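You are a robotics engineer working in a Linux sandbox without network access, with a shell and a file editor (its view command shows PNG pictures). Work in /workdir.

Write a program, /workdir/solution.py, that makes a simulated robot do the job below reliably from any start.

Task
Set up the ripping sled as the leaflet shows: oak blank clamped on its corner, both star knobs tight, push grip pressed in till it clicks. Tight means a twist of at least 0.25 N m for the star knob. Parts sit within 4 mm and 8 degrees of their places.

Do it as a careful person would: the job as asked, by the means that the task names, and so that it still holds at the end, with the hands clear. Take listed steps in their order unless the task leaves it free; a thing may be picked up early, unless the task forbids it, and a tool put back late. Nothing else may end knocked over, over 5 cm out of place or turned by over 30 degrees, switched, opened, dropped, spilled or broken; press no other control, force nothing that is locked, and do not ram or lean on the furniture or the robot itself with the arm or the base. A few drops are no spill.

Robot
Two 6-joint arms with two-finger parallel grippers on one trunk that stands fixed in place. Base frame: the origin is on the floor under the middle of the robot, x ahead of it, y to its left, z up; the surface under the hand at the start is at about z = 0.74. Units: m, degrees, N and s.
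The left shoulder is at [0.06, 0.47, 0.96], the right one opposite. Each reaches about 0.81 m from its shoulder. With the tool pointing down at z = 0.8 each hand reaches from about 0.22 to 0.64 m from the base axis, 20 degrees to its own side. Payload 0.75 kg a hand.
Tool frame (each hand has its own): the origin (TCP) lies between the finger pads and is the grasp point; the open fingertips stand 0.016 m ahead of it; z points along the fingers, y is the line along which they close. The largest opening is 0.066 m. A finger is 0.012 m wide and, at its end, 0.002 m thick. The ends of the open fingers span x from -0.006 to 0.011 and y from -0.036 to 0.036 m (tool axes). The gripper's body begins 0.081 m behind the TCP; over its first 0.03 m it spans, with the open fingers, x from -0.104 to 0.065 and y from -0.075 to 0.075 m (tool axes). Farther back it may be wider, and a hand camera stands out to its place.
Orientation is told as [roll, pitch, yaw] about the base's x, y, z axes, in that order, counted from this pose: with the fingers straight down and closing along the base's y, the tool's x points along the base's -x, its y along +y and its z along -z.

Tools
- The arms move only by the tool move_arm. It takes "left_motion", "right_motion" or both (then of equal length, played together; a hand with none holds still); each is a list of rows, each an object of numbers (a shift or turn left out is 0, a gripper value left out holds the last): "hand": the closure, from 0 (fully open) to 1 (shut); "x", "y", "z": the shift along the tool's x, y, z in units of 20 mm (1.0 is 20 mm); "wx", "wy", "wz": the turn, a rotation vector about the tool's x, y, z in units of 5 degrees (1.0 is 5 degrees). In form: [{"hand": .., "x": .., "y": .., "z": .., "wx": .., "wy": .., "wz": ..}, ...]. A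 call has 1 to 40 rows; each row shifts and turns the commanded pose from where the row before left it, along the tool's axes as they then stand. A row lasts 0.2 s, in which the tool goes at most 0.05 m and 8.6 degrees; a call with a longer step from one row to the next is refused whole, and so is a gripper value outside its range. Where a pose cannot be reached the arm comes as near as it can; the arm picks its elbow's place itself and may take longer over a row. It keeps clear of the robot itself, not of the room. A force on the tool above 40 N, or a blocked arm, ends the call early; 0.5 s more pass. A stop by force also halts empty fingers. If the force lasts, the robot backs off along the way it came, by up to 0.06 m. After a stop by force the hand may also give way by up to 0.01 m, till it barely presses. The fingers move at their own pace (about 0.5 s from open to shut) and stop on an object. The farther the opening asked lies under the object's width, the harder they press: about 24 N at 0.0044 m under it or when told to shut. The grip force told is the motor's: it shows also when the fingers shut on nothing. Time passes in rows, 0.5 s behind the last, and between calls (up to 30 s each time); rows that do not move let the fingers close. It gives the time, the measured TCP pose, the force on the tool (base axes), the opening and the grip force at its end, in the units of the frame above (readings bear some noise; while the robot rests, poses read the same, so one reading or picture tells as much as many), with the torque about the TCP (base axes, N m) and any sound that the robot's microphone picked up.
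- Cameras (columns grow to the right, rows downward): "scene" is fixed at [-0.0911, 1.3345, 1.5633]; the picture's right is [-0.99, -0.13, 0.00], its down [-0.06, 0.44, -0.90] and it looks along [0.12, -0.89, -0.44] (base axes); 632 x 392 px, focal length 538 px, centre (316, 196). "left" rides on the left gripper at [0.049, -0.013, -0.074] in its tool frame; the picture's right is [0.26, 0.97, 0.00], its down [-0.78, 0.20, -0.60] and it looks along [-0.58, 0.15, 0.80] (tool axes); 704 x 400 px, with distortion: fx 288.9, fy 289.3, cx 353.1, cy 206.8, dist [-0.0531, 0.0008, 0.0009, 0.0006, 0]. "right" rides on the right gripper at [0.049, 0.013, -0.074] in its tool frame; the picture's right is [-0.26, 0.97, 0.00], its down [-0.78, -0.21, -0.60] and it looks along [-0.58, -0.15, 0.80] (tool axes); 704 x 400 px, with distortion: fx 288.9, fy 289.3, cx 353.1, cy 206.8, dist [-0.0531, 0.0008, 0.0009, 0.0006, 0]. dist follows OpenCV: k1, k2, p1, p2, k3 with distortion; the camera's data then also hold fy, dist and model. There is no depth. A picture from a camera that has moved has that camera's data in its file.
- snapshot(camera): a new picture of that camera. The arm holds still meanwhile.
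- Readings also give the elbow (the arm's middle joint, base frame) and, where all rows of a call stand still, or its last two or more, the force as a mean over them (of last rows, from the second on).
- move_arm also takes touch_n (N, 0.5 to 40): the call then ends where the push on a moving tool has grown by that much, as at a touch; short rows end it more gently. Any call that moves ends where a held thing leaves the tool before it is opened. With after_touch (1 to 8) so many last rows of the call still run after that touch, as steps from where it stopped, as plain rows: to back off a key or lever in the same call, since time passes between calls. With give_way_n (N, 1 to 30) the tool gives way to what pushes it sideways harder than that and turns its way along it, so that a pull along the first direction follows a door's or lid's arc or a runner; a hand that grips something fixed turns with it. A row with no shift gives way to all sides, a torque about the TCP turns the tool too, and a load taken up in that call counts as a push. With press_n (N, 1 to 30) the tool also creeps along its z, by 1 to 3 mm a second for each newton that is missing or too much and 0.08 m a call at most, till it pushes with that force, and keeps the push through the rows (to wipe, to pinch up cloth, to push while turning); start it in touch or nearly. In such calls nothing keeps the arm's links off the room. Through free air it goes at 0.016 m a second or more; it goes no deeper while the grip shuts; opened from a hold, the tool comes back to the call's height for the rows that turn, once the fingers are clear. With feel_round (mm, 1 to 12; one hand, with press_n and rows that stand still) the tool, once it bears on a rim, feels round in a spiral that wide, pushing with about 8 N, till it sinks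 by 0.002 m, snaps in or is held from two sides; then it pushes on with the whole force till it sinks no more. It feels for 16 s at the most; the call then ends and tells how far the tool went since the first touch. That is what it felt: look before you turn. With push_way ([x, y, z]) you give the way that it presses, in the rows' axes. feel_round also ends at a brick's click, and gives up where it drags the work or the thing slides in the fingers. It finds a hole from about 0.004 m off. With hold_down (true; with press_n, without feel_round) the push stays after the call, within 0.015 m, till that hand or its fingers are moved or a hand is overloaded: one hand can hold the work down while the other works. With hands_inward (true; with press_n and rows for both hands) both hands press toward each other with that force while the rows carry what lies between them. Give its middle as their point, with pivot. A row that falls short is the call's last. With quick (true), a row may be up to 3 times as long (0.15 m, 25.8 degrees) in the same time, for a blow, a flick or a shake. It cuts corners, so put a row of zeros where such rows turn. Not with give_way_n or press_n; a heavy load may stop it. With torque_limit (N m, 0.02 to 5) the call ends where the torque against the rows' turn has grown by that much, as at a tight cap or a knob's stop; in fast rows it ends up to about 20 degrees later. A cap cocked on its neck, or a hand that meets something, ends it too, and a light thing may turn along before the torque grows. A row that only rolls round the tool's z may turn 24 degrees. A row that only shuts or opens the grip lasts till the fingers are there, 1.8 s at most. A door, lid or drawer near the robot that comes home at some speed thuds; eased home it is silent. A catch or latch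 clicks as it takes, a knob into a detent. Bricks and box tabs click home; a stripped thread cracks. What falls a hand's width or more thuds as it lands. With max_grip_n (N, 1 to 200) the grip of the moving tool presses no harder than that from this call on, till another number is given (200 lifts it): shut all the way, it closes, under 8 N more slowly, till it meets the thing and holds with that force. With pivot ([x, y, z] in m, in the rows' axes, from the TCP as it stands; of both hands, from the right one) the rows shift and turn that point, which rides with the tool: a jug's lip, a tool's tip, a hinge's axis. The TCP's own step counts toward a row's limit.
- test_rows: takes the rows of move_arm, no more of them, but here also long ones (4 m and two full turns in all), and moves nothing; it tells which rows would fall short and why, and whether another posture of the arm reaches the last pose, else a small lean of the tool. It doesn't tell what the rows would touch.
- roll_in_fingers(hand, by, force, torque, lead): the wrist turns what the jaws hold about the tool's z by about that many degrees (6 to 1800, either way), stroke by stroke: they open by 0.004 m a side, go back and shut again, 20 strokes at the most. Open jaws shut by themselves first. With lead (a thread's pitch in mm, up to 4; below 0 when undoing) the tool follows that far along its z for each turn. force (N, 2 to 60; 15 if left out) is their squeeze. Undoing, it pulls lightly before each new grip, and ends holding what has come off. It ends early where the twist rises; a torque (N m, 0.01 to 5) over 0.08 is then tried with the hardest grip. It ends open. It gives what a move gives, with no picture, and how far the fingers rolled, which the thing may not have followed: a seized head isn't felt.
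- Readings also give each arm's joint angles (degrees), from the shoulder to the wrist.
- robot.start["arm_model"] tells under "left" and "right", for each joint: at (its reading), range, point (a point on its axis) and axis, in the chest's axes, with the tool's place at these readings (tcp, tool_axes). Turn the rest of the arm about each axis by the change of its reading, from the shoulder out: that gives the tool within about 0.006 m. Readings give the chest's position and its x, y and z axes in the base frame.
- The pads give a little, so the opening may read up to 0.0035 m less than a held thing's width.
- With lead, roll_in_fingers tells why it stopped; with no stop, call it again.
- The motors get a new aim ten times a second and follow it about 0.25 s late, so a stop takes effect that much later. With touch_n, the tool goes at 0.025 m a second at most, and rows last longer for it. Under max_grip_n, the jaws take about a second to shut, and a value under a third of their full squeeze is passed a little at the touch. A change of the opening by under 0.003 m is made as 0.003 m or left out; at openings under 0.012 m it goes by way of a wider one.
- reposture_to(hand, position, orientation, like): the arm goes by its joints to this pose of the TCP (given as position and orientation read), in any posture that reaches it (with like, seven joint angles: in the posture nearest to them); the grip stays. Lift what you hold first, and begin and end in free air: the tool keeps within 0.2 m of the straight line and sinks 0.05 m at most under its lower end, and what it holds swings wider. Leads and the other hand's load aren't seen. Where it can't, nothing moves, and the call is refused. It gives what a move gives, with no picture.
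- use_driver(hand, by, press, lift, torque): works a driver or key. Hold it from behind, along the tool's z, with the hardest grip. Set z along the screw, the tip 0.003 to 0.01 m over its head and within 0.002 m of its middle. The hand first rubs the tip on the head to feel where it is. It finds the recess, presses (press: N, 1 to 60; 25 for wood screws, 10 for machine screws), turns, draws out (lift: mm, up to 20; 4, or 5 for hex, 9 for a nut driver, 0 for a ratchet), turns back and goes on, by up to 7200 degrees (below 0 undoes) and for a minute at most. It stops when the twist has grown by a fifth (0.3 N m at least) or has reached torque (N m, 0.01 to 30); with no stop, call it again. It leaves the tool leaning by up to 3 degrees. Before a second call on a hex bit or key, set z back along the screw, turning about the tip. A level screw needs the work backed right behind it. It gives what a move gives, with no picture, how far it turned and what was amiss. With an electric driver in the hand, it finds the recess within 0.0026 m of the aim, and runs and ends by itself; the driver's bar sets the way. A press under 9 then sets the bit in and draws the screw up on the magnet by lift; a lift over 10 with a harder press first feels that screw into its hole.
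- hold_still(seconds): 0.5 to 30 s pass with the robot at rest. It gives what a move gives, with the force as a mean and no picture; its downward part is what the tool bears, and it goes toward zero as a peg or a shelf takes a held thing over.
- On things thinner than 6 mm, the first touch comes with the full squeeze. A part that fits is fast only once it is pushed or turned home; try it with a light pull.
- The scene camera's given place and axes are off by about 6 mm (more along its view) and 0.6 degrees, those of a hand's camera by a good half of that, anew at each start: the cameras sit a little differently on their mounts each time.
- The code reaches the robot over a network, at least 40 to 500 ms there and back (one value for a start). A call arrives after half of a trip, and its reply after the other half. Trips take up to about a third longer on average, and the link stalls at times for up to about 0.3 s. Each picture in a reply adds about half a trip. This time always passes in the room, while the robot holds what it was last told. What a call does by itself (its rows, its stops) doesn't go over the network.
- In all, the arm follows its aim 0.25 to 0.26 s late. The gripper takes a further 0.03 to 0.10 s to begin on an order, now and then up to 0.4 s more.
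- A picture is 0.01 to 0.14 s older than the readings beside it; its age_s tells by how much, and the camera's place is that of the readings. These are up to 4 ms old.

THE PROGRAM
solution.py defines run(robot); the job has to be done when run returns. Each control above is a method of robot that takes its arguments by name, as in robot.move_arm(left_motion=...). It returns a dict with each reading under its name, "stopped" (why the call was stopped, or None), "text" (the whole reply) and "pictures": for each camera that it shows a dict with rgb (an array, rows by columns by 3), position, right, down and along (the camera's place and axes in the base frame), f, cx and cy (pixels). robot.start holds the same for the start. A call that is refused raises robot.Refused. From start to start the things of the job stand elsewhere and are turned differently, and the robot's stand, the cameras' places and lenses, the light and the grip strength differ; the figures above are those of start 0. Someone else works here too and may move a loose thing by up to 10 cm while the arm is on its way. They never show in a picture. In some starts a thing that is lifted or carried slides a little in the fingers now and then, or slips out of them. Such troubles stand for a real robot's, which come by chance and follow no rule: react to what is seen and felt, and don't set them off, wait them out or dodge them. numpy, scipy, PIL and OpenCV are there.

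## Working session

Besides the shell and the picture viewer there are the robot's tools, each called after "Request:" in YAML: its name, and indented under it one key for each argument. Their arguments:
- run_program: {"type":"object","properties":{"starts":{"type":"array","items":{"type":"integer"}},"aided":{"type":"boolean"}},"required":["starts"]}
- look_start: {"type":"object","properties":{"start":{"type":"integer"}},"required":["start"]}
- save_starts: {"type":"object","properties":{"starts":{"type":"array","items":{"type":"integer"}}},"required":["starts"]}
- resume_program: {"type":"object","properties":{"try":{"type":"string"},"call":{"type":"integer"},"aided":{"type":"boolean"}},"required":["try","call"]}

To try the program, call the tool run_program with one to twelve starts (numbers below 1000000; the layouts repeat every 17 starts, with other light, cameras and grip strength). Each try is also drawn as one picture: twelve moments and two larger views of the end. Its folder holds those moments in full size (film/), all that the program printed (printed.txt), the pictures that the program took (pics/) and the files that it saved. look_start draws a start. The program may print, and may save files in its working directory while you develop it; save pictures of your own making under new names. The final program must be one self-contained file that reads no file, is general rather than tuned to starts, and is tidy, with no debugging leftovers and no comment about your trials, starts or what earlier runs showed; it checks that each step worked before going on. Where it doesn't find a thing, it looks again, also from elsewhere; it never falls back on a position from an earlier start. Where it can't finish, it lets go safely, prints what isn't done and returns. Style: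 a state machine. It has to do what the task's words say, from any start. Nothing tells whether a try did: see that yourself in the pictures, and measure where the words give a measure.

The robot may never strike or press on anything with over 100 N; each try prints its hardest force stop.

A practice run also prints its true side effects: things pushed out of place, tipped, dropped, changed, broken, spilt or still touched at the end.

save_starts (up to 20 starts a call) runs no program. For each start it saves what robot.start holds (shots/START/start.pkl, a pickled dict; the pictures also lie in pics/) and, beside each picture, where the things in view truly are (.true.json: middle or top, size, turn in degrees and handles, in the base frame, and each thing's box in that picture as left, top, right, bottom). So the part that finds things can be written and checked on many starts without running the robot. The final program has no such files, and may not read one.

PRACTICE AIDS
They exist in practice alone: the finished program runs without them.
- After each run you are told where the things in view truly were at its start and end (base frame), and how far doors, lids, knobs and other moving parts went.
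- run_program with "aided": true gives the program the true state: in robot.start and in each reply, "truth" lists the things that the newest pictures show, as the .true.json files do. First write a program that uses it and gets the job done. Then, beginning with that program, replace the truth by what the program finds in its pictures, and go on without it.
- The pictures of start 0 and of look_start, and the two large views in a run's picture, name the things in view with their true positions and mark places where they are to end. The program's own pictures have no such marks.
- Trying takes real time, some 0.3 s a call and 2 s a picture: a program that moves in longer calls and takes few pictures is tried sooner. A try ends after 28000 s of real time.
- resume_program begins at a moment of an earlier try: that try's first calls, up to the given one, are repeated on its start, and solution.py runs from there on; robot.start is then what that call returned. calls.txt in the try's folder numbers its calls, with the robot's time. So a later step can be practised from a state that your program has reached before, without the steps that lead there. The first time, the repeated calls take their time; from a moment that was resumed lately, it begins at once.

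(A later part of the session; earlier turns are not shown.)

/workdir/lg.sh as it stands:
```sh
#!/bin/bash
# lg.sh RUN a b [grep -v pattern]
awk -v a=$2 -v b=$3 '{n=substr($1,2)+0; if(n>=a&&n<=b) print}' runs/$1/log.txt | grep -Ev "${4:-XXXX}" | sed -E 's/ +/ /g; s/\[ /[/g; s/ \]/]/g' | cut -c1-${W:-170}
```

```bash
cd /workdir; W=170 ./lg.sh 040_start161 505 600 | head -120;  W=170 ./lg.sh 040_start161 1335 1480 | head -150
```

```text
[506] askew 0.91 0.92 [-0. 0.2 -0.5 -0.1 -1.2 -0.]
[506] locate washer 0.91 0.79 104 [-0.2 0.1 -0. -0. -0. -0.]
[509] askew 0.80 0.81 [-0.2 -0.1 0.3 -0.7 1. -0.]
[509] locate washer 0.80 0.73 208 [-0.1 -0.1 0.1 -0. 0. -0.]
[512] settled [-0.5 -0.4 0.1 0.5 0.3 0.2] 2
[513] grip 22.60 of 24.00 tool moved [-0.5 -0.2 -0.5 0.2 0.1 0.6]
[514] CARRY t 856
[516] behold washer 0.87 77 [0.4 0. -0.5 0.4 -0.4 0.1] [0.87, 0.85, 0.87, 0.77]
[516] sled 0.80 279 [0.3 0.1 0.2 -0. -0. 0.]
[516] INSERT t 862
[518] behold washer 0.90 77 [0.1 -0. -0.1 0.2 0.7 0.1] [0.9, 0.9, 0.83, 0.73]
[518] sled 0.78 227 [-0.5 -0.4 -0.1 -0. 0. -0.1]
[527] settled [0.7 0.7 -0.3 0.2 -0.1 0.2] 8
[528] entered [0.2 -0.8 -3.7]
[529] lower [1.1 0.3 5.1] [0.1 0.2 -0.1] [-0.3 1. 0.3 0. 0.1 0.1]
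[531] lower [1.2 0.1 5.] [0.1 0.1 -0.5] [-0. 1.3 0.7 0.4 0.2 -0.3]
[532] behold washer 0.92 67 [0. -0. -0.1 0.1 -0.4 0.] [0.92, 0.92, 0.86, 0.87]
[532] sled 0.78 242 [0.6 -0.2 0.1 0. -0. 0.]
[532] IN [0.6 0.3 4.9] [0.2 -0.3 -0.5]
[535] CHECK t 884
[538] sled 0.79 375 [-0.2 0.8 0.3 0. 0.1 0.]
[538] SEATED? washer 0.97 94 [-0.8 -0.4 -0. 0. 0. -0.] free 0.97 [-0.8 -0.4 -0.3 -0.1 0.3 0.]
[538] TICK t 887
[538] DONE washer
[538] CHOOSE t 887
[538] PLAN washer [327.1 -256.4 753.7] right tilt 42 > 42 pad [-0. 0. 1.] cost 8.31 to [504.7 100.6 826.9]
[538] FETCH t 887
[541] askew 0.94 0.95 [0.1 0.3 -0.1 0.4 -1.3 -0.]
[541] locate washer 0.94 0.82 104 [0.1 0.3 0. 0. -0. 0.]
[544] askew 0.81 0.82 [-0.2 0. 0.6 0.1 0.6 0.]
[544] locate washer 0.81 0.74 208 [-0.2 -0. 0.4 -0. 0. 0.]
[546] settled [-0.1 0.9 -0.3 0.2 -0.5 0.3] 1
[547] grip 22.20 of 24.00 tool moved [0.6 -0. 0. -0.5 0.7 -0.2]
[548] CARRY t 910
[550] behold washer 0.87 75 [0.4 0.1 -0.3 0.6 2.3 0.6] [0.87, 0.87, 0.81, 0.87]
[550] sled 0.85 119 [0.7 -0.1 0. -0. -0. 0.1]
[550] INSERT t 917
[552] behold washer 0.88 75 [0.1 -0. -0.3 0.3 -0.3 0.3] [0.88, 0.88, 0.86, 0.7]
[552] sled 0.76 147 [-0. -0.4 -0.1 0. 0. 0.1]
[557] settled [-0.2 0.3 0.1 -0.5 0.2 -0.1] 5
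[558] entered [1.5 0.5 3.1]
[559] lower [1.7 0.3 10.4] [-0.9 1.1 -0.2] [0.1 1.5 -0.8 1. 0.9 -0.8]
[561] lower [1.4 0.4 10.3] [-0.7 0.7 0.2] [-0. 1.4 0.9 0.4 0.3 -0.1]
[562] behold washer 0.86 74 [0.5 -0. 0.3 0.4 -3.7 0.3] [0.86, 0.87, 0.84, 0.58]
[562] sled 0.71 148 [0.1 -0.7 0.3 0. 0.1 0.1]
[562] NOT IN [1.9 1.4 9.9] [0.8 -2.8 0.]
[564] CARRY t 935
[566] behold washer 0.92 74 [0. 0. -0.1 0.3 -0.4 0.3] [0.92, 0.9, 0.91, 0.8]
[566] sled 0.85 136 [-0. 0.5 -0.1 0. -0.1 -0.1]
[566] INSERT t 936
[568] behold washer 0.88 74 [0.1 0. -0.1 0.3 -0.7 0.3] [0.88, 0.88, 0.58, 0.84]
[568] sled 0.71 132 [-0.2 -0.1 -0.2 0. -0. 0.1]
[577] settled [-0.5 -0.8 -2.8 -0.1 0.2 0.3] 8
[578] entered [-0.5 -0.3 -2.3]
[580] lower [0.6 0.7 7.4] [-0. -0.1 0.3] [0.1 1.6 0.3 0.4 1. -0.1]
[581] behold washer 0.94 74 [0.1 0. -0.1 0.2 -0.1 0.2] [0.94, 0.94, 0.92, 0.58]
[581] sled 0.78 168 [0.5 0.2 -0.3 -0. -0. -0.1]
[581] NOT IN [-0.1 0.4 7.7] [-0.3 -0.3 0.4]
[583] CARRY t 956
[585] behold washer 0.93 74 [-0. -0. 0. 0.1 -0.1 0.1] [0.93, 0.93, 0.9, 0.61]
[585] sled 0.84 134 [-0.7 0.4 -0.2 -0. -0. -0.1]
[585] INSERT t 957
[587] behold washer 0.88 74 [0.1 0. -0.1 -0. -0.1 -0.] [0.88, 0.88, 0.86, 0.58]
[587] sled 0.78 139 [0. -0.5 -0.1 0. -0. 0.1]
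[592] settled [-0.1 0.3 0.8 0.5 -0.1 0.] 5
[593] entered [0.1 -0.7 -1.9]
[595] lower [0.5 -0.9 7.7] [0.2 -0.1 -0.6] [-0. 1.6 0.4 0.9 0.7 -0.7]
[596] behold washer 0.93 74 [-0. 0. -0. 0.1 -0.3 0.1] [0.93, 0.93, 0.91, 0.64]
[596] sled 0.76 172 [0.3 -0. -0. -0. 0. -0.]
[596] NOT IN [0.1 0.3 7.7] [0.1 -0.4 -0.6]
[598] CARRY t 973
[600] behold washer 0.92 74 [-0. -0. 0.1 0.1 0.3 0.1] [0.92, 0.92, 0.86, 0.92]
[600] sled 0.84 136 [-0.2 0.9 -0.2 -0.1 -0.1 -0.1]
[600] INSERT t 974
[1337] settled [-0.1 -0.2 1. 0.3 -0.1 0.1] 3
[1338] entered [0.9 -0.7 1.2]
[1339] lower [1.1 -0.1 8.6] [0.2 0.1 -0.7] [0.1 0.9 -0.3 -0.2 -0.3 -0.1]
[1341] lower [0.9 -0.4 8.5] [-0.2 -0.4 -1.1] [-0. 1.4 1. 0.1 0. 0.1]
[1342] behold washer 0.94 73 [0. 0. -0. 0. 0.1 0.] [0.94, 0.94, 0.93, 0.6]
[1342] sled 0.77 144 [0.3 0.2 0.1 -0. -0. -0.1]
[1342] NOT IN [1.7 -0.7 8.6] [-0.2 -0.3 -1.]
[1344] CARRY t 1828
[1346] behold washer 0.56 58 [-0.2 -0.4 -0.1 0. 0.7 0.1] [0.56, 0.55, 0.51, 0.54]
[1346] roamed 0.61 -> 0.60 116 [5.6 0.2 0.2 0. -0. 0.2]
[1346] sled 0.61 115 [-0.2 0.2 0.2 0.1 -0. 0.]
[1348] sled 0.71 331 [0.1 0. -0.1 -0. -0. -0.]
[1349] TROUBLE the washer isn't where it was 
[1349] RECOVER t 1845
[1351] WRITE_OFF t 1847
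[1351] CHECK t 1847
[1354] sled 0.82 280 [-0. 0.6 0. -0. 0. 0.1]
[1358] SEATED? washer 0.33 281 [-0.5 0.7 -0.1 0. -0. -0.] free 0.31 [1.9 -0.3 -2.5 -0.2 -0.9 0.]
[1358] TROUBLE the washer isn't where it was 
[1358] RECOVER t 1861
[1360] WRITE_OFF t 1863
[1360] CHOOSE t 1863
[1360] SEEK t 1863
[1368] suspect 0.34168917 [566.7 63.3 737.8] lying 0
[1375] examined 0.6012066 0.68 [571.9 42.1 748.7] lying 1 up [0.9 0.2 0.5]
[1375] askew 0.00 0.75 [-2.6 -0. 0. 0.2 -0.1 -0.1]
[1375] locate washer 0.75 0.66 186 [-2.6 -0. 0. 0.2 -0.1 -0.1]
[1375] CHOOSE t 1893
[1375] TROUBLE the washer isn't where it was 
[1375] RECOVER t 1893
[1377] WRITE_OFF t 1912
[1377] CHOOSE t 1912
[1377] SEEK t 1912
[1391] examined 0.719536 0.77 [513.6 -29.7 842.3] lying 1 up [0.2 -0.3 0.9]
[1391] askew 0.00 0.87 [0.7 -0.4 -0. 0. 0. 0.]
[1391] locate washer 0.87 0.77 126 [0.7 -0.4 -0. 0. 0. 0.]
[1391] CHOOSE t 1939
[1391] PLAN washer [513.3 -29.1 842.6] left tilt 29 > 48 pad [0. 0. 1.] cost 4.05 to [507.1 104. 826.9]
[1391] FETCH t 1939
[1394] askew 0.00 0.83 [0.2 10.6 -3.5 7.5 5.6 -0.]
[1394] locate washer 0.83 0.71 104 [0.2 10.6 -3.5 7.5 5.6 -0.]
[1394] CHOOSE t 1955
[1394] PLAN washer [506.9 -35.3 836.3] left tilt 35 > 48 pad [0. 0. 1.] cost 5.74 to [507.1 104. 826.9]
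[1394] FETCH t 1955
[1397] askew 0.00 0.92 [-1.3 1.3 -2.8 3.4 2.8 0.]
[1397] locate washer 0.92 0.79 96 [-1.3 1.3 -2.8 3.4 2.8 0.]
[1397] CHOOSE t 1960
[1397] PLAN washer [507.1 -36.3 833.2] left tilt 34 > 42 pad [-2.9 2.9 4.7] cost 13.42 to [507.1 104. 826.9]
[1397] FETCH t 1960
[1400] askew 0.00 0.94 [-0.3 0.2 -1.4 2.6 1.8 0.]
[1400] locate washer 0.94 0.81 95 [-0.3 0.2 -1.4 2.6 1.8 0.]
[1403] askew 0.00 0.92 [-0.3 -0. -1.7 2. 2.6 0.]
[1403] locate washer 0.92 0.84 199 [-0.3 -0. -1.7 2. 2.6 0.]
[1411] settled [-0.4 0.3 -1.8 0.2 0.9 -0.4] 6
[1412] grip 7.00 of 24.00 tool moved [4.5 0.3 -1.8 1.2 0.5 0.7]
[1415] TROUBLE the fingers missed the washer 
[1415] RECOVER t 1982
[1417] CHOOSE t 1984
[1417] PLAN washer [507.5 -36.2 830.1] left tilt 29 > 30 pad [-1.2 0.7 7.5] cost 23.39 to [507.1 104. 826.9]
[1417] FETCH t 1984
[1420] askew 0.00 0.78 [1.2 -0.2 -0.2 2.5 0.2 -0.]
[1420] locate washer 0.78 0.64 94 [1.2 -0.2 -0.2 2.5 0.2 -0.]
[1423] askew 0.00 0.80 [-1.2 0.5 -1.5 -0.1 0.9 -0.]
[1423] locate washer 0.80 0.71 180 [-1.2 0.5 -1.5 -0.1 0.9 -0.]
[1427] settled [0.7 0.5 -0.1 0.2 0. -0.] 3
[1430] grip 21.50 of 24.00 tool moved [0.8 -0.4 0.3 0. 0.3 -0.2]
[1431] CARRY t 2014
[1433] behold washer 0.82 76 [-0.3 0.3 -0.5 0.3 0.6 -0.1] [0.82, 0.82, 0.79, 0.77]
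[1433] sled 0.68 184 [-1.2 0.5 0.4 0. 0.1 -0.2]
[1433] INSERT t 2017
[1435] behold washer 0.85 72 [-0.5 -0.2 -0. -1.1 3.9 0.6] [0.85, 0.84, 0.85, 0.57]
[1435] roamed 0.60 -> 0.61 157 [-0.1 1.7 0.7 0. 0.1 -0.2]
[1435] sled 0.60 156 [-0.1 1.5 0.7 -0. 0.1 -0.2]
[1437] behold washer 0.88 73 [-0. 0. -0. -0.2 -0. 0.2] [0.88, 0.88, 0.81, 0.82]
[1437] roamed 0.59 -> 0.57 159 [0.3 0.1 0.6 0.1 0.1 -0.]
[1437] sled 0.59 156 [0.3 0.2 0.6 0.1 0.1 -0.]
[1446] settled [-0.8 0.3 -0.8 0.1 0. -0.1] 8
[1447] entered [0.5 -0. -3.9]
[1448] lower [-0.3 0. 2.4] [0.4 -0.1 -0.3] [0.3 0.8 0. 0.2 -0.1 -0.1]
[1449] behold washer 0.88 55 [-0. 0. -0.1 -0. -0.7 0.] [0.88, 0.88, 0.76, 0.77]
[1449] roamed 0.60 -> 0.60 166 [0.2 0.2 0.5 0. 0.1 0.]
[1449] sled 0.60 166 [0.2 0.2 0.5 0. 0.1 0.]
[1449] IN [-0.6 -0.3 1.9] [0.6 0.5 -0.3]
[1452] CHECK t 2039
[1455] sled 0.66 383 [0.1 -0.8 -0.1 -0. -0.1 -0.]
[1455] SEATED? washer 0.70 94 [-0.3 -0.4 0.1 -0. 0.1 -0.] free 0.72 [0.3 -0.2 2. -0. -0.1 -0.3]
[1455] TICK t 2042
[1455] DONE washer
[1455] CHOOSE t 2042
[1455] PLAN star knob [333.1 -311.1 751.9] right tilt 18 > 18 pad [-0. 0. 18.] cost 1.01 to [506.8 -35.4 828.5]
[1455] FETCH t 2042
[1459] locate star knob 0.74 0.66 194 [0.3 0.7 -0.1 0. -0. -0.4]
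[1462] locate star knob 0.69 0.65 386 [-0.1 -0. 0.5 -0.1 0. 0.2]
[1464] settled [0.2 0.5 0.5 -0.1 0.1 -0.] 1
[1465] grip 37.00 of 38.50 tool moved [-0.2 -0.2 0.6 0.3 -0.2 -0.3]
[1466] CARRY t 2063
[1468] behold star knob 0.70 183 [0.3 0.1 -0.9 -0.3 1.5 0.5] [0.7, 0.7, 0.69, 0.68]
[1468] sled 0.83 197 [-0.4 -0.2 -0.2 -0. -0. 0.]
[1468] INSERT t 2066
[1470] behold star knob 0.68 183 [0.1 0.1 -0.3 -0.4 0.1 -0.3] [0.68, 0.68, 0.66, 0.6]
[1470] sled 0.76 160 [-0.1 -0.7 -0. 0. -0. -0.2]
[1474] settled [-0. -0.3 1.2 0.2 -0.4 -0.] 4
[1475] entered [0.6 0.4 0.7]
[1477] lower [0.9 0.4 9.] [0.1 0.2 -0.] [-0. 1.5 0.3 -0.4 0.6 0.1]
[1478] bears [0.8 0.2 8.9]
[1479] orbit 59.90 [-0.4 -0.2 -0.6] [0.3 1.2 -0.2 -0.4 0.4 0.5] twist 0.06 False
[1479] threaded [0.2 0.4 8.3]
```

```bash
cd /workdir; cat show.py | head -40; ./py show.py 040_start161 616,1342,1346,1348,1354,1356,1358,1387,1389,1391,1394,1433 3 0.75
```

```text
"""show.py RUN n1,n2,tag,... [cols] [scale] [crop]"""
from dev import *
from e_parts import *
K={k.name:k for k in KINDS+[SLED]}
log=pickle.load(open('runs/'+sys.argv[1]+'/log.pkl','rb'))
tags=sys.argv[2].split(','); ims=[]; first=min(c['n'] for c in log['calls']+log['pics'])-1
import glob
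for d in log['pics']:
    if d['tag'] in tags or str(d['n']) in tags:
        if 'jpg' in d: bgr=cv2.imdecode(d['jpg'],1)
        else:
            import json
            f=min(glob.glob(f"runs/{sys.argv[1]}/pics/*_{d['side']}.json"),key=lambda f:norm(np.array(json.load(open(f))['position'])-d['meta']['position'])); bgr=cv2.imread(f[:-4]+'png')
        v=View(dict(d['meta'],rgb=bgr[...,::-1])); v.free=free_pixels(v,d['seat'],d['w'])
        im=draw(v,[(K[k].shape,inv(d['cam'])@P) for k,P in d['items']] if 'raw' not in tags else [],float(sys.argv[4]) if len(sys.argv)>4 else 1,.65,eval(sys.argv[5]) if len(sys.argv)>5 else (100,0,604,300))
        cv2.putText(im,f"{d['n']} {d['tag']}",(5,18),0,.6,(0,0,255),2); ims.append(im)
mont(ims,'v/a.png',int(sys.argv[3]) if len(sys.argv)>3 else 3)
```

View /workdir/v/a.png

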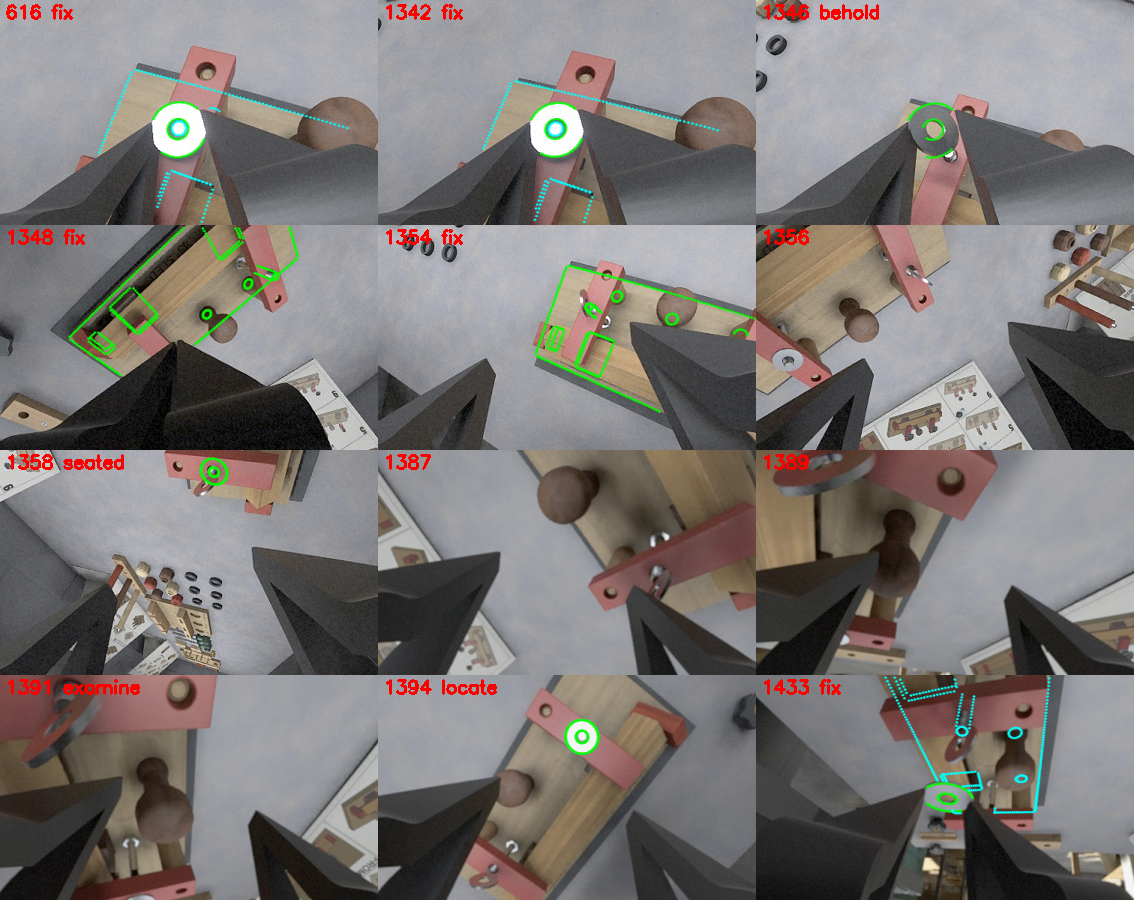

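```bash
cd /workdir; cat src/d_hand.py; cat src/i_plan.py
```

```text
from c_view import *


# ---------------------------------------------------------------- the gripper

OPEN = 0.0661
TIP = 0.016
TIP_X = 0.0036
PAD = np.array([TIP_X, 0, TIP - 4 * MM])
# A finger's corners in millimetres: x, distance out from its pad, z.
FINGER_EDGES = [((-1.3, -0.3, 16.0), (8.4, -0.3, 16.0)), ((-1.3, -0.3, 16.0), (-22.9, 6.0, -43.3)),
                ((8.4, 2.3, 16.0), (17.3, 21.4, -28.3)), ((2.4, 1.8, -1.7), (-12.8, 6.0, -43.3)),
                ((2.4, 1.8, -1.7), (9.5, 5.5, -38.3))]
FINGER_BLADE = [(-1.3, -0.3, 16), (8.4, -0.3, 16), (8.4, 2.3, 16), (-1.3, 2.3, 16), (19, 5, -34), (18.5, 24, -34),
                (-30, 8, -62), (-20, 30, -62), (16, 8, -62), (16, 34, -62)]
FINGER_ROOT = [(x, y, z) for y in (6, 28) for x, z in ((19, -34), (27, -42), (28, -51), (22, -58), (14, -70), (-10, -70))]


def on_fingers(corners, width):
    """The corners on both fingers at this opening, in the tool's frame."""
    points = np.array(corners, float) * MM + [0, width / 2, 0]
    return points, points * [1, -1, 1]


def finger_shape(width):
    shape = Shape(1.5 * MM)
    for edge in FINGER_EDGES:
        for a, b in on_fingers(edge, width):
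            shape.line(a, b)
    return shape


def free_pixels(view, mount, width):
    """Marks the pixels that the fingers don't cover."""
    free = np.ones(view.free.shape, np.uint8)
    share = np.linspace(0, 1, 9)[:, None, None, None]
    for corners in (FINGER_BLADE, FINGER_ROOT):
        for points in on_fingers(corners, width):
            seen = apply(inv(mount), (points[:, None] * share + points[None] * (1 - share)).reshape(-1, 3))
            seen = seen[np.hypot(seen[:, 0], seen[:, 1]) < 2 * seen[:, 2]]
            if len(seen):
                cv2.fillConvexPoly(free, cv2.convexHull(np.rint(view.pixels(seen)).astype(np.int32)), 0)
    return cv2.erode(free, np.ones((5, 5), np.uint8))


def find_mount(views, width, told):
    """Where the camera truly sits in the tool's frame, from the fingers' edges in its pictures."""
    shape = finger_shape(width)
    across, along = np.arange(-10, 10.1, 2) * MM, np.arange(-24, 24.1, 3) * MM
    motions = np.array([shift(*told[:3, :3] @ (x, y, z)) for x in across for y in across for z in along])
    scores = sum(scan(view, shape, inv(told), motions, 9, 100) for view in views)
    sights = [(view, told, []) for view in views]
    best = max((fit(sights, shape, np.eye(4), spread(8, 8, 8, 0.5, 0.5, 0.5), (5, 3, 2, 1.2, 0.8, 0.8), motion)
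                for motion in peaks(scores, motions, 5, 3 * MM)), key=lambda match: match.score)
    return inv(best.pose) @ told, best.score
from h_find import *


# ---------------------------------------------------------------- grasps and plans

SLACK = 8 * MM
PITCH = 1.25 * MM
GAZE = unit([-0.55, 0, 1])
CORNERS = np.vstack([skin(spans, 1000) for spans in GRIPPER_BOXES]) * MM


class Seat:
    """A part's place on the sled, the part in it, if any, and whether all is done there.

    depth: how far down the part goes into it; ease: the height at which the hand lets go; sweep: through how many
    of the part's equal turns the hand has to turn it after that.
    """

    def __init__(self, kind, x, y, z, depth, ease=2, sweep=0, roll=0):
        self.kind, self.depth, self.ease, self.sweep = kind, depth * MM, ease * MM, sweep
        self.pose = frame(rot_y(roll * DEG), mm(x, y, z))
        self.thing, self.done, self.turned, self.stroke, self.tight = None, False, 0.0, None, False

    @property
    def height(self):
        """How far a knob still has to be screwed down."""
        return self.ease - PITCH * self.turned / (2 * math.pi)


class Hold:
    """A grasp of one arm: the tool's pose in the part's frame, the part's width there, and the cost so far.

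    shallow: the fingertips are set on what the part lies on before they shut.
    """

    def __init__(self, arm, kind, grasp, width, cost):
        self.arm, self.kind, self.grasp, self.width, self.cost = arm, kind, grasp, width, cost
        self.shut, self.least, self.shallow = grasp, width, kind is WASHER and apply(grasp, FINGER_TIP * MM)[:, 2].min() > MM
        self.widest = np.abs(apply(inv(grasp), kind.cloud)[:, 1]).max() < width / 2 + 2 * MM or kind is BAR

    def way_out(self, tools):
        """The way that the open hand leaves the part: straight up where the part lets it, else along the fingers."""
        return np.where(self.widest & (np.abs(tools[..., 2:3, 1]) < 0.3), UP, -tools[..., :3, 2])


def span(points):
    """The least opening at which the fingers keep clear of points in the tool's frame; infinite if the palm doesn't."""
    x, y, z = points.T / MM
    x0, x1, flare = (np.interp(-z, -FINGER_SECTIONS[:, 0], column) for column in FINGER_SECTIONS[:, 1:4].T)
    return 2 * MM * (np.abs(y) - flare)[(z < 16) & (x > x0) & (x < x1)].max(initial=0) if z.min() > -60 else np.inf


def edge_grasps(tilt):
    """Further grasps of a washer at one tilt: nearer to the pads' edges, and by their lower corners alone."""
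    R, corner = rot_y(tilt) @ DOWN, np.clip(tilt / (30 * DEG), -0.8, 0.8) * -4.85 * MM
    origins = [(UP * MM - R @ (PAD + mm(aside, 0, short)), demerit)
               for aside, short, demerit in ((0, 1, 1.5), (0, 2, 4), (-3, 0, 2), (3, 0, 2), (-5.5, 0, 8), (5.5, 0, 8))]
    origins.append(((-R[0] @ [TIP_X + corner, 0, TIP], 0, (1.6 - (FINGER_TIP @ R[2]).min()) * MM), 4 + (tilt / (8 * DEG)) ** 2))
    return [(frame(R, origin), 24 * MM, demerit) for origin, demerit in origins]


@functools.lru_cache(None)
def grasps(kind):
    """The grasps all round each of the kind's pinches, with their widths and demerits."""
    found = [grasp for tilt in range(-60, 61, 6) for grasp in edge_grasps(tilt * DEG)] if kind is WASHER else []
    points = kind.shape.cloud(32)
    for point, axis, width, demerit in kind.pinches:
        across = {"x": rot_z(90 * DEG), "y": np.eye(3), "z": rot_x(90 * DEG)}[axis]
        for flip, angle in itertools.product(circle(2), circle(60)):
            R = across @ rot_y(angle) @ DOWN @ rot_z(flip)
            grasp = frame(R, mm(*point) - R @ PAD)
            cloud = apply(inv(grasp), points)
            if (0 < span(cloud) <= (width + 1.6) * MM
                    and all(np.abs(kind.alike @ grasp - other).max((1, 2)).min() > 5e-4 for other, _, _ in found)):
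                found.append((grasp, width * MM, demerit))
    return found


def poise(hold, table, tools):
    """How awkward the tool's tilt is at these poses; infinite where it is too flat, or meets the table or the platform."""
    tips = np.vstack(on_fingers(FINGER_TIP, hold.width + SLACK))
    ahead, high = (tools[:, k, :3] @ CORNERS.T + tools[:, k, 3:] for k in (0, 2))
    low = np.minimum((tools[:, 2, :3] @ tips.T).min(1) + tools[:, 2, 3], high.min(1) - BODY_MARGIN)
    fine = (tools[:, 2, 2] < -0.42) & (low > table + 0.8 * MM) & ((ahead > PLATFORM[0]) | (high > PLATFORM[1])).all(1)
    tilt = np.arccos(-tools[:, 2, 2].clip(-1, 1))
    return np.where(fine, (tilt / (32 * DEG)) ** 2 + np.maximum(0.8 + tools[:, 2, :3] @ GAZE, 0), np.inf)


def strain(hold, space, tools, rise, rough=False):
    """How awkward it is to take up or set down a part with the tool at these poses; infinite where it won't do.

    The part goes straight up or down by rise. A rough reckoning doesn't heed what stands on the table.
    """
    flat = tools.reshape(-1, 4, 4)
    cost, poised = np.full(len(flat), np.inf), poise(hold, space.table, flat)
    at = np.flatnonzero(poised < np.inf)
    if not len(at):
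        return cost.reshape(tools.shape[:-2])
    ways = np.repeat(flat[at][None], 3, 0)
    ways[1, :, :3, 3] += 0.035 * hold.way_out(flat[at])
    ways[2, :, 2, 3] += rise
    q, spare = hold.arm.joints(ways)
    spare, room = spare.min(0), hold.arm.room(q).min(0)
    ok = (spare > 5 * MM) & (room > 10 * DEG) & (np.ptp(q, axis=0).max(-1) < 1)
    at, ways = at[ok], ways[:, ok]
    cost[at] = poised[at] + 4 * np.maximum(1 - spare[ok] / 0.025, 0) ** 2 + 3 * np.maximum(1 - room[ok] / (28 * DEG), 0) ** 2
    if len(at) and not rough:
        steps = [ways[0] + share * (ways[k] - ways[0]) for k, share in ((0, 0), (1, 0.3), (1, 0.7), (2, 0.3), (2, 1))]
        clear = space.gripper(np.array(steps), hold.width + SLACK).min(0)
        between = space.clear(ways[0], np.vstack(on_fingers(FINGER_SKIN[FINGER_SKIN[:, 2] < 0], max(hold.least - SLACK, 0))))
        cost[at] += np.where((clear > 0.7 * MM) & (between > 0), 5 * np.maximum(1 - clear / (7 * MM), 0) ** 2, np.inf)
    return cost.reshape(tools.shape[:-2])


def throughout(costs, count):
    """For each entry along the last axis, the worst of it and the next so many, going round."""
    return np.max([np.roll(costs, -k, -1) for k in range(count + 1)], 0)


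class Plan:
    """A part, its hold, the pose at which to let go of it, the seat there if any, and the cost of the whole way."""

    def __init__(self, thing=None, hold=None, target=None, seat=None, cost=np.inf):
        self.thing, self.hold, self.target, self.seat, self.cost = thing, hold, target, seat, cost


def cheapest(plans):
    return min(plans, key=lambda plan: plan.cost, default=Plan())


class Planner:
    """Plans a part's way to a seat: at once if one hand can do it, else by a stop on the way."""

    LIFT = 0.045

    def __init__(self, arms, space, sled, thing, toll=0):
        self.arms, self.space, self.sled, self.thing, self.kind, self.toll = arms, space, sled, thing, thing.kind, toll

    def reach(self, hold, poses, seat=None, rough=False):
        """For each pose of the part: the hold's cost with the strain there, and the best of the equal turns."""
        turns = self.kind.as_good[::-1]
        tools = poses[:, None] @ turns @ hold.shut
        costs = strain(hold, self.space, tools, seat.depth - seat.ease + 0.02 if seat else self.LIFT, rough)
        if self.kind is WASHER and not seat and self.thing.carrier not in self.arms:
            costs[~self.frees(hold, tools, poses[:, None, 2, 3])] = np.inf
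        costs = throughout(costs, seat.sweep if seat else 0)
        return hold.cost + costs.min(1), turns[costs.argmin(1)]

    def frees(self, hold, tools, levels):
        """Whether the fingers get a washer at these levels off what it lies on: set on that, or else without catching it."""
        if hold.shallow:
            tips = on_fingers(FINGER_TIP, hold.width + 1.5 * SLACK)
            return self.space.bears(tools, tips[0], levels - 3 * MM) | self.space.bears(tools, tips[1], levels - 3 * MM)
        return self.space.clear(tools, np.vstack(on_fingers(FINGER_TIP, hold.width - SLACK / 2))) > 0

    def over(self, seat):
        return shift(z=seat.ease) @ self.sled @ seat.pose

    def holds(self, seat=None, shunned=()):
        """All ways to take the part where it is, or to hold it in a seat; those like one that failed cost more."""
        pose, found = self.over(seat) if seat else self.thing.pose, []
        for arm in self.arms:
            for grasp, width, demerit in grasps(self.kind):
                (cost,), (turn,) = self.reach(Hold(arm, self.kind, grasp, width, demerit), pose[None], seat)
                if cost < np.inf:
                    found.append(Hold(arm, self.kind, turn @ grasp, width, cost))
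        if not found and not seat:
            found = self.skewed()
        for hold, failed in itertools.product(found, shunned):
            hold.cost += 2.0 * (norm(gap(pose @ hold.grasp, failed) / [1, 1, 1, 30, 30, 30]) < 0.012)
        return sorted(found, key=lambda hold: hold.cost)

    def skewed(self):
        """Ways to take a part that is hard to reach: short of its middle, or askew so that the fingers turn it as they shut."""
        pose, options = self.thing.pose, []
        swept = np.vstack([apply(shift(z=-z) @ pose, self.kind.cloud[::2]) for z in mm(0, 6, 12, 24)])
        yaws, leans, backs, rises = np.array(list(itertools.product(
            np.radians(range(-48, 49, 8)), np.radians([-9, 0, 9]), mm(0, 5, 10, 14), mm(0, 3.5)))).T
        turns = np.array([frame(rot_z(yaw) @ rot_x(lean)) for yaw, lean in zip(yaws, leans)])
        for grasp, width, demerit in grasps(self.kind):
            tools, costs = pose @ self.kind.alike @ grasp, demerit + 6 * abs(yaws) + 12 * abs(leans) + 400 * (backs + rises)
            for tool in tools[(tools[:, 2, 2] < -0.5) & (np.abs(tools[:, 2, 1]) < 0.13)]:
                pad = frame(rot_z(heading(tool[:3, 1]) - 90 * DEG), apply(tool, PAD))
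                shut = np.repeat(tool[None], len(backs), 0)
                shut[:, :3, 3] -= backs[:, None] * tool[:3, 2] * [1, 1, 0] - rises[:, None] * UP
                askew = pad @ turns @ inv(pad) @ shut
                for arm in self.arms:
                    rough = costs + strain(Hold(arm, self.kind, grasp, width, 0), self.space, askew, self.LIFT, True)
                    options += [(rough[k], costs[k], arm, askew[k], shut[k], width) for k in np.flatnonzero(rough < np.inf)]
        found = []
        for _, cost, arm, askew, shut, width in sorted(options, key=lambda option: option[0])[:3000]:
            wide = max(span(apply(inv(askew), swept)), width) if len(found) < 24 else np.inf
            if wide < OPEN - SLACK and span(apply(shift(z=2 * MM) @ inv(shut) @ pose, self.kind.cloud)) > 0.8 * width:
                hold = Hold(arm, self.kind, inv(pose) @ askew, wide, cost)
                hold.widest, hold.shut, hold.least = True, inv(pose) @ shut, width
                hold.cost += strain(hold, self.space, askew, self.LIFT)
                found += [hold] if hold.cost < np.inf else []
        return found

    def direct(self, holds, seat):
        best = Plan()
        for hold in holds:
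            if hold.cost < best.cost:
                (cost,), (turn,) = self.reach(hold, self.over(seat)[None], seat)
                if cost < best.cost:
                    best = Plan(self.thing, hold, self.sled @ seat.pose @ turn, seat, cost)
        return best

    def stops(self, way):
        """The poses in which the part could be set down this way on free spots of the table, and their demerits."""
        cells = tuple(np.argwhere(self.space.open[::10, ::10] > 0.016).T * 10)
        spots = np.array([shift(x, y, self.space.table) for x, y in zip(Space.X[cells], Space.Y[cells])]).reshape(-1, 1, 4, 4)
        upright = abs(way[2, 2]) > 0.99
        yaws = [0] if upright and len(self.kind.as_good) >= 24 else circle(24)[:24 // (self.kind.turns if upright else 1)]
        turned = np.array([frame(rot_z(yaw)) @ shift(*-apply(way, self.kind.middle)[:2]) @ way for yaw in yaws])
        poses = (spots @ turned).reshape(-1, 4, 4)
        room = self.space.room(poses, self.kind.cloud[::9])
        return poses[room > 10 * MM], 3 * np.maximum(1 - room[room > 10 * MM] / 0.035, 0)

    def fitness(self, hold, way):
        """A hold's cost together with its least awkwardness when the part lies this way."""
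        poses = shift(x=0.5, z=self.space.table) @ way @ self.kind.as_good
        return hold.cost + poise(hold, self.space.table, poses @ hold.shut).min()

    def fittest(self, holds, way):
        """The holds that best suit the part when it lies this way."""
        costs = np.array([self.fitness(hold, way) for hold in holds])
        return [holds[k] for k in np.argsort(costs)[:24] if costs[k] < np.inf]

    def righting(self):
        """The holds with which the part could go on to a further stop, in its usual rest."""
        holds = [Hold(arm, self.kind, *grasp) for arm in self.arms for grasp in grasps(self.kind)]
        for hold in holds:
            hold.cost = 14 + self.fitness(hold, self.kind.rests[0])
        return holds

    def detour(self, poses, number):
        """A guess at what is left to do from poses of this rest that no hand can take the part to its seat from."""
        return 25 + 20 * number + 40 * np.max([np.linalg.norm(poses[..., :3, 3] - arm.shoulder, axis=-1) for arm in self.arms], 0)

    def by_stop(self, holds, ends, number):
        """The best way by a stop in one of the part's rests; failing that, a stop that eases the way."""
        way, pose = self.kind.rests[number], self.thing.pose
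        holds, ends, (poses, demerits) = self.fittest(holds, way), self.fittest(ends, way), self.stops(way)
        if not holds or not len(poses):
            return Plan()
        ends += self.fittest(self.righting(), way) if number else []
        demerits += 2 + 2 * number + (4 if self.kind in (POST, WASHER) else 0)
        detour = self.detour(poses, number)
        if self.thing.carrier not in self.arms:
            detour[detour > self.detour(pose, self.kind.lying(pose)) - 2] = np.inf

        def costs(chosen, rough):
            down = [self.reach(hold, poses[chosen], rough=rough) for hold in holds]
            onward = [self.reach(hold, poses[chosen], rough=rough)[0] for hold in ends]
            return np.array([cost for cost, _ in down]) + np.min(onward + [detour[chosen]], 0) + demerits[chosen], down

        order, best = np.argsort(costs(np.arange(len(poses)), True)[0].min(0)), Plan()
        for chosen in (order[:30], order[30:200:5], order[200:2000:50]):
            if len(chosen) and best.cost > 15:
                total, down = costs(chosen, False)
                h, k = np.unravel_index(total.argmin(), total.shape)
                best = cheapest([best, Plan(self.thing, holds[h], poses[chosen[k]] @ down[h][1][k], None, total[h, k])])
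        return best

    def indirect(self, holds, seat):
        """The best way by a stop on the table."""
        ends, best = self.holds(seat), Plan()
        for number in range(1 if self.kind is WASHER else len(self.kind.rests)):
            if best.cost > 4 + 2 * number:
                best = cheapest([best, self.by_stop(holds, ends, number)])
        return best

    def way(self, holds, seat):
        """The best way; one by a stop has to be better by the toll."""
        plan = self.direct(holds, seat)
        other = Plan() if plan.cost < 7 + self.toll else self.indirect(holds, seat)
        return other if other.cost + self.toll < plan.cost else plan

    def stroke(self, seat):
        """The hold with which to start the best clockwise stroke round a knob in its seat, and the stroke's angle."""
        pose, turns = self.sled @ seat.pose, np.array([frame(rot_z(-a)) for a in circle(36)])
        strokes = []
        for arm in self.arms:
            for grasp, width, _ in grasps(self.kind):
                costs = strain(Hold(arm, self.kind, grasp, width, 0), self.space, pose @ turns @ grasp, 0.02)
                for count in (4, 6, 9, 12, 15, 18, 24):
                    worst = throughout(costs, count) + 40 / count
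                    strokes.append((Hold(arm, self.kind, turns[worst.argmin()] @ grasp, width, worst.min()), count * 10 * DEG))
        return min(strokes, key=lambda stroke: stroke[0].cost)


class Foreman:
    """Settles which part is moved next, and where to."""

    def __init__(self, rig, steps):
        self.rig, self.steps = rig, steps
        self.shunned, self.prospects, self.stops = [], {}, collections.Counter()

    def seats(self, kind):
        return next(step for step in self.steps if step[0].kind is kind)

    def loose(self, kind):
        seated = [seat.thing for step in self.steps for seat in step]
        return [thing for thing in self.rig.things if thing.kind is kind and thing not in seated]

    def astray(self, thing):
        """Whether a loose part lies on the sled."""
        return (np.abs(apply(inv(self.rig.sled.pose), thing.middle)[:2]) < mm(65, 150)).all()

    def planner(self, thing, gone=(), ghosts=()):
        """A planner for a thing, as if some things were gone and some seats were filled."""
        sled = self.rig.sled.pose
        space = self.rig.chart([thing, *gone], [(seat.kind.shape, sled @ seat.pose) for seat in ghosts])
        return Planner(self.rig.arms, space, sled, thing, 2 * self.stops[thing.kind])

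    def before(self, step):
        return [seat for earlier in self.steps[:self.steps.index(step)] for seat in earlier if not seat.thing]

    def next_move(self, seats):
        """The plan to follow next, given the seats whose turn it is; None if there is none."""
        due = self.loose(seats[0].kind)
        return (self.rescue() or self.unblock([thing for thing in due if not self.planner(thing, due).holds()])
                or self.deliver(seats) or self.unblock(due))

    def rescue(self):
        """A plan to move a later part now, or what is in its way, if the parts before it would put it out of reach."""
        for step in self.steps:
            ghosts = self.before(step)
            for thing in self.loose(step[0].kind) if ghosts else ():
                fresh = thing not in self.prospects
                if fresh:
                    gone = [other for seat in ghosts for other in self.loose(seat.kind)]
                    holds = self.planner(thing, gone, ghosts + step[:2 * len(step) - 2]).holds()
                    self.prospects[thing] = holds[0].cost if holds and not self.astray(thing) else np.inf
                prospect, plan = self.prospects[thing], Plan()
                holds = self.planner(thing).holds(shunned=self.shunned) if prospect > 8 else []
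                if holds and holds[0].cost < max(prospect - 3, 2 * prospect - 13):
                    planner = self.planner(thing, ghosts=ghosts)
                    plan = cheapest(planner.indirect(holds, seat) for seat in step)
                elif fresh and prospect == np.inf:
                    plan = self.unblock([thing]) or plan
                if plan.cost < 20 + prospect:
                    say("rescue", thing.kind.name, float(prospect), float(plan.cost))  #dev
                    del self.prospects[thing]
                    self.prospects.pop(plan.thing, None)
                    return plan
        return None

    def deliver(self, seats):
        """The plan that best gets a loose part on its way to one of these seats, with an eye to its twin."""
        plans = {}
        for thing in self.loose(seats[0].kind):
            planner = self.planner(thing)
            holds = planner.holds(shunned=self.shunned)
            plans.update({(thing, seat): (planner, holds, planner.direct(holds, seat)) for seat in seats})

        def cost(pair):
            rest = sum(min(plans[other][2].cost, 12) for other in plans if not set(other) & set(pair))
            far = norm(pair[0].middle - apply(self.rig.sled.pose, pair[1].pose[:3, 3]))
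            return min(plans[pair][2].cost, 12) + 0.99 * rest + 0.01 * far - 24 * self.astray(pair[0])

        for thing, seat in sorted(plans, key=cost):
            planner, holds, _ = plans[thing, seat]
            plan = planner.way(holds, seat)
            if plan.hold:
                return plan
        return None

    def removable(self, thing):
        """The seated parts that can come off again, in the leaflet's order backwards; of two, the nearer to a thing first."""
        side = apply(inv(self.rig.sled.pose), thing.middle)[1]
        filled = [seat for step in self.steps[::-1] for seat in (step if side > 0 else step[::-1]) if seat.thing]
        return [seat.thing for seat in itertools.takewhile(lambda seat: seat.kind is not GRIP, filled)
                if all(seat.pose[1, 3] * other.pose[1, 3] < 0 for other in filled if other.kind is KNOB)]

    def unblock(self, things):
        """A plan to move another part that keeps the hands from one of these: a loose one, or else one that is seated."""
        for thing in [thing for thing in things if not self.planner(thing).holds()]:
            loose = [other for step in self.steps for other in self.loose(step[0].kind) if other is not thing]
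            nearest = sorted(loose, key=lambda other: norm(other.middle - thing.middle))[:5]
            for gone in [[other] for other in nearest] + list(itertools.accumulate([part] for part in self.removable(thing))):
                holds, other = self.planner(thing, gone).holds(), gone[0]
                if holds:
                    hand = [(box_shape(200, 200, 3), shift(*(thing.pose @ holds[0].grasp)[:2, 3], self.rig.table))]
                    planner = Planner(self.rig.arms, self.rig.chart([other], hand), self.rig.sled.pose, other)
                    plan = planner.indirect(self.planner(other).holds(shunned=self.shunned), self.seats(other.kind)[0])
                    if plan.hold:
                        self.vacate(other)
                        return plan
        return None

    def vacate(self, thing):
        """Counts a part as loose again."""
        for seat in self.seats(thing.kind):
            if seat.thing is thing:
                seat.thing, seat.done, seat.tight = None, False, False
```

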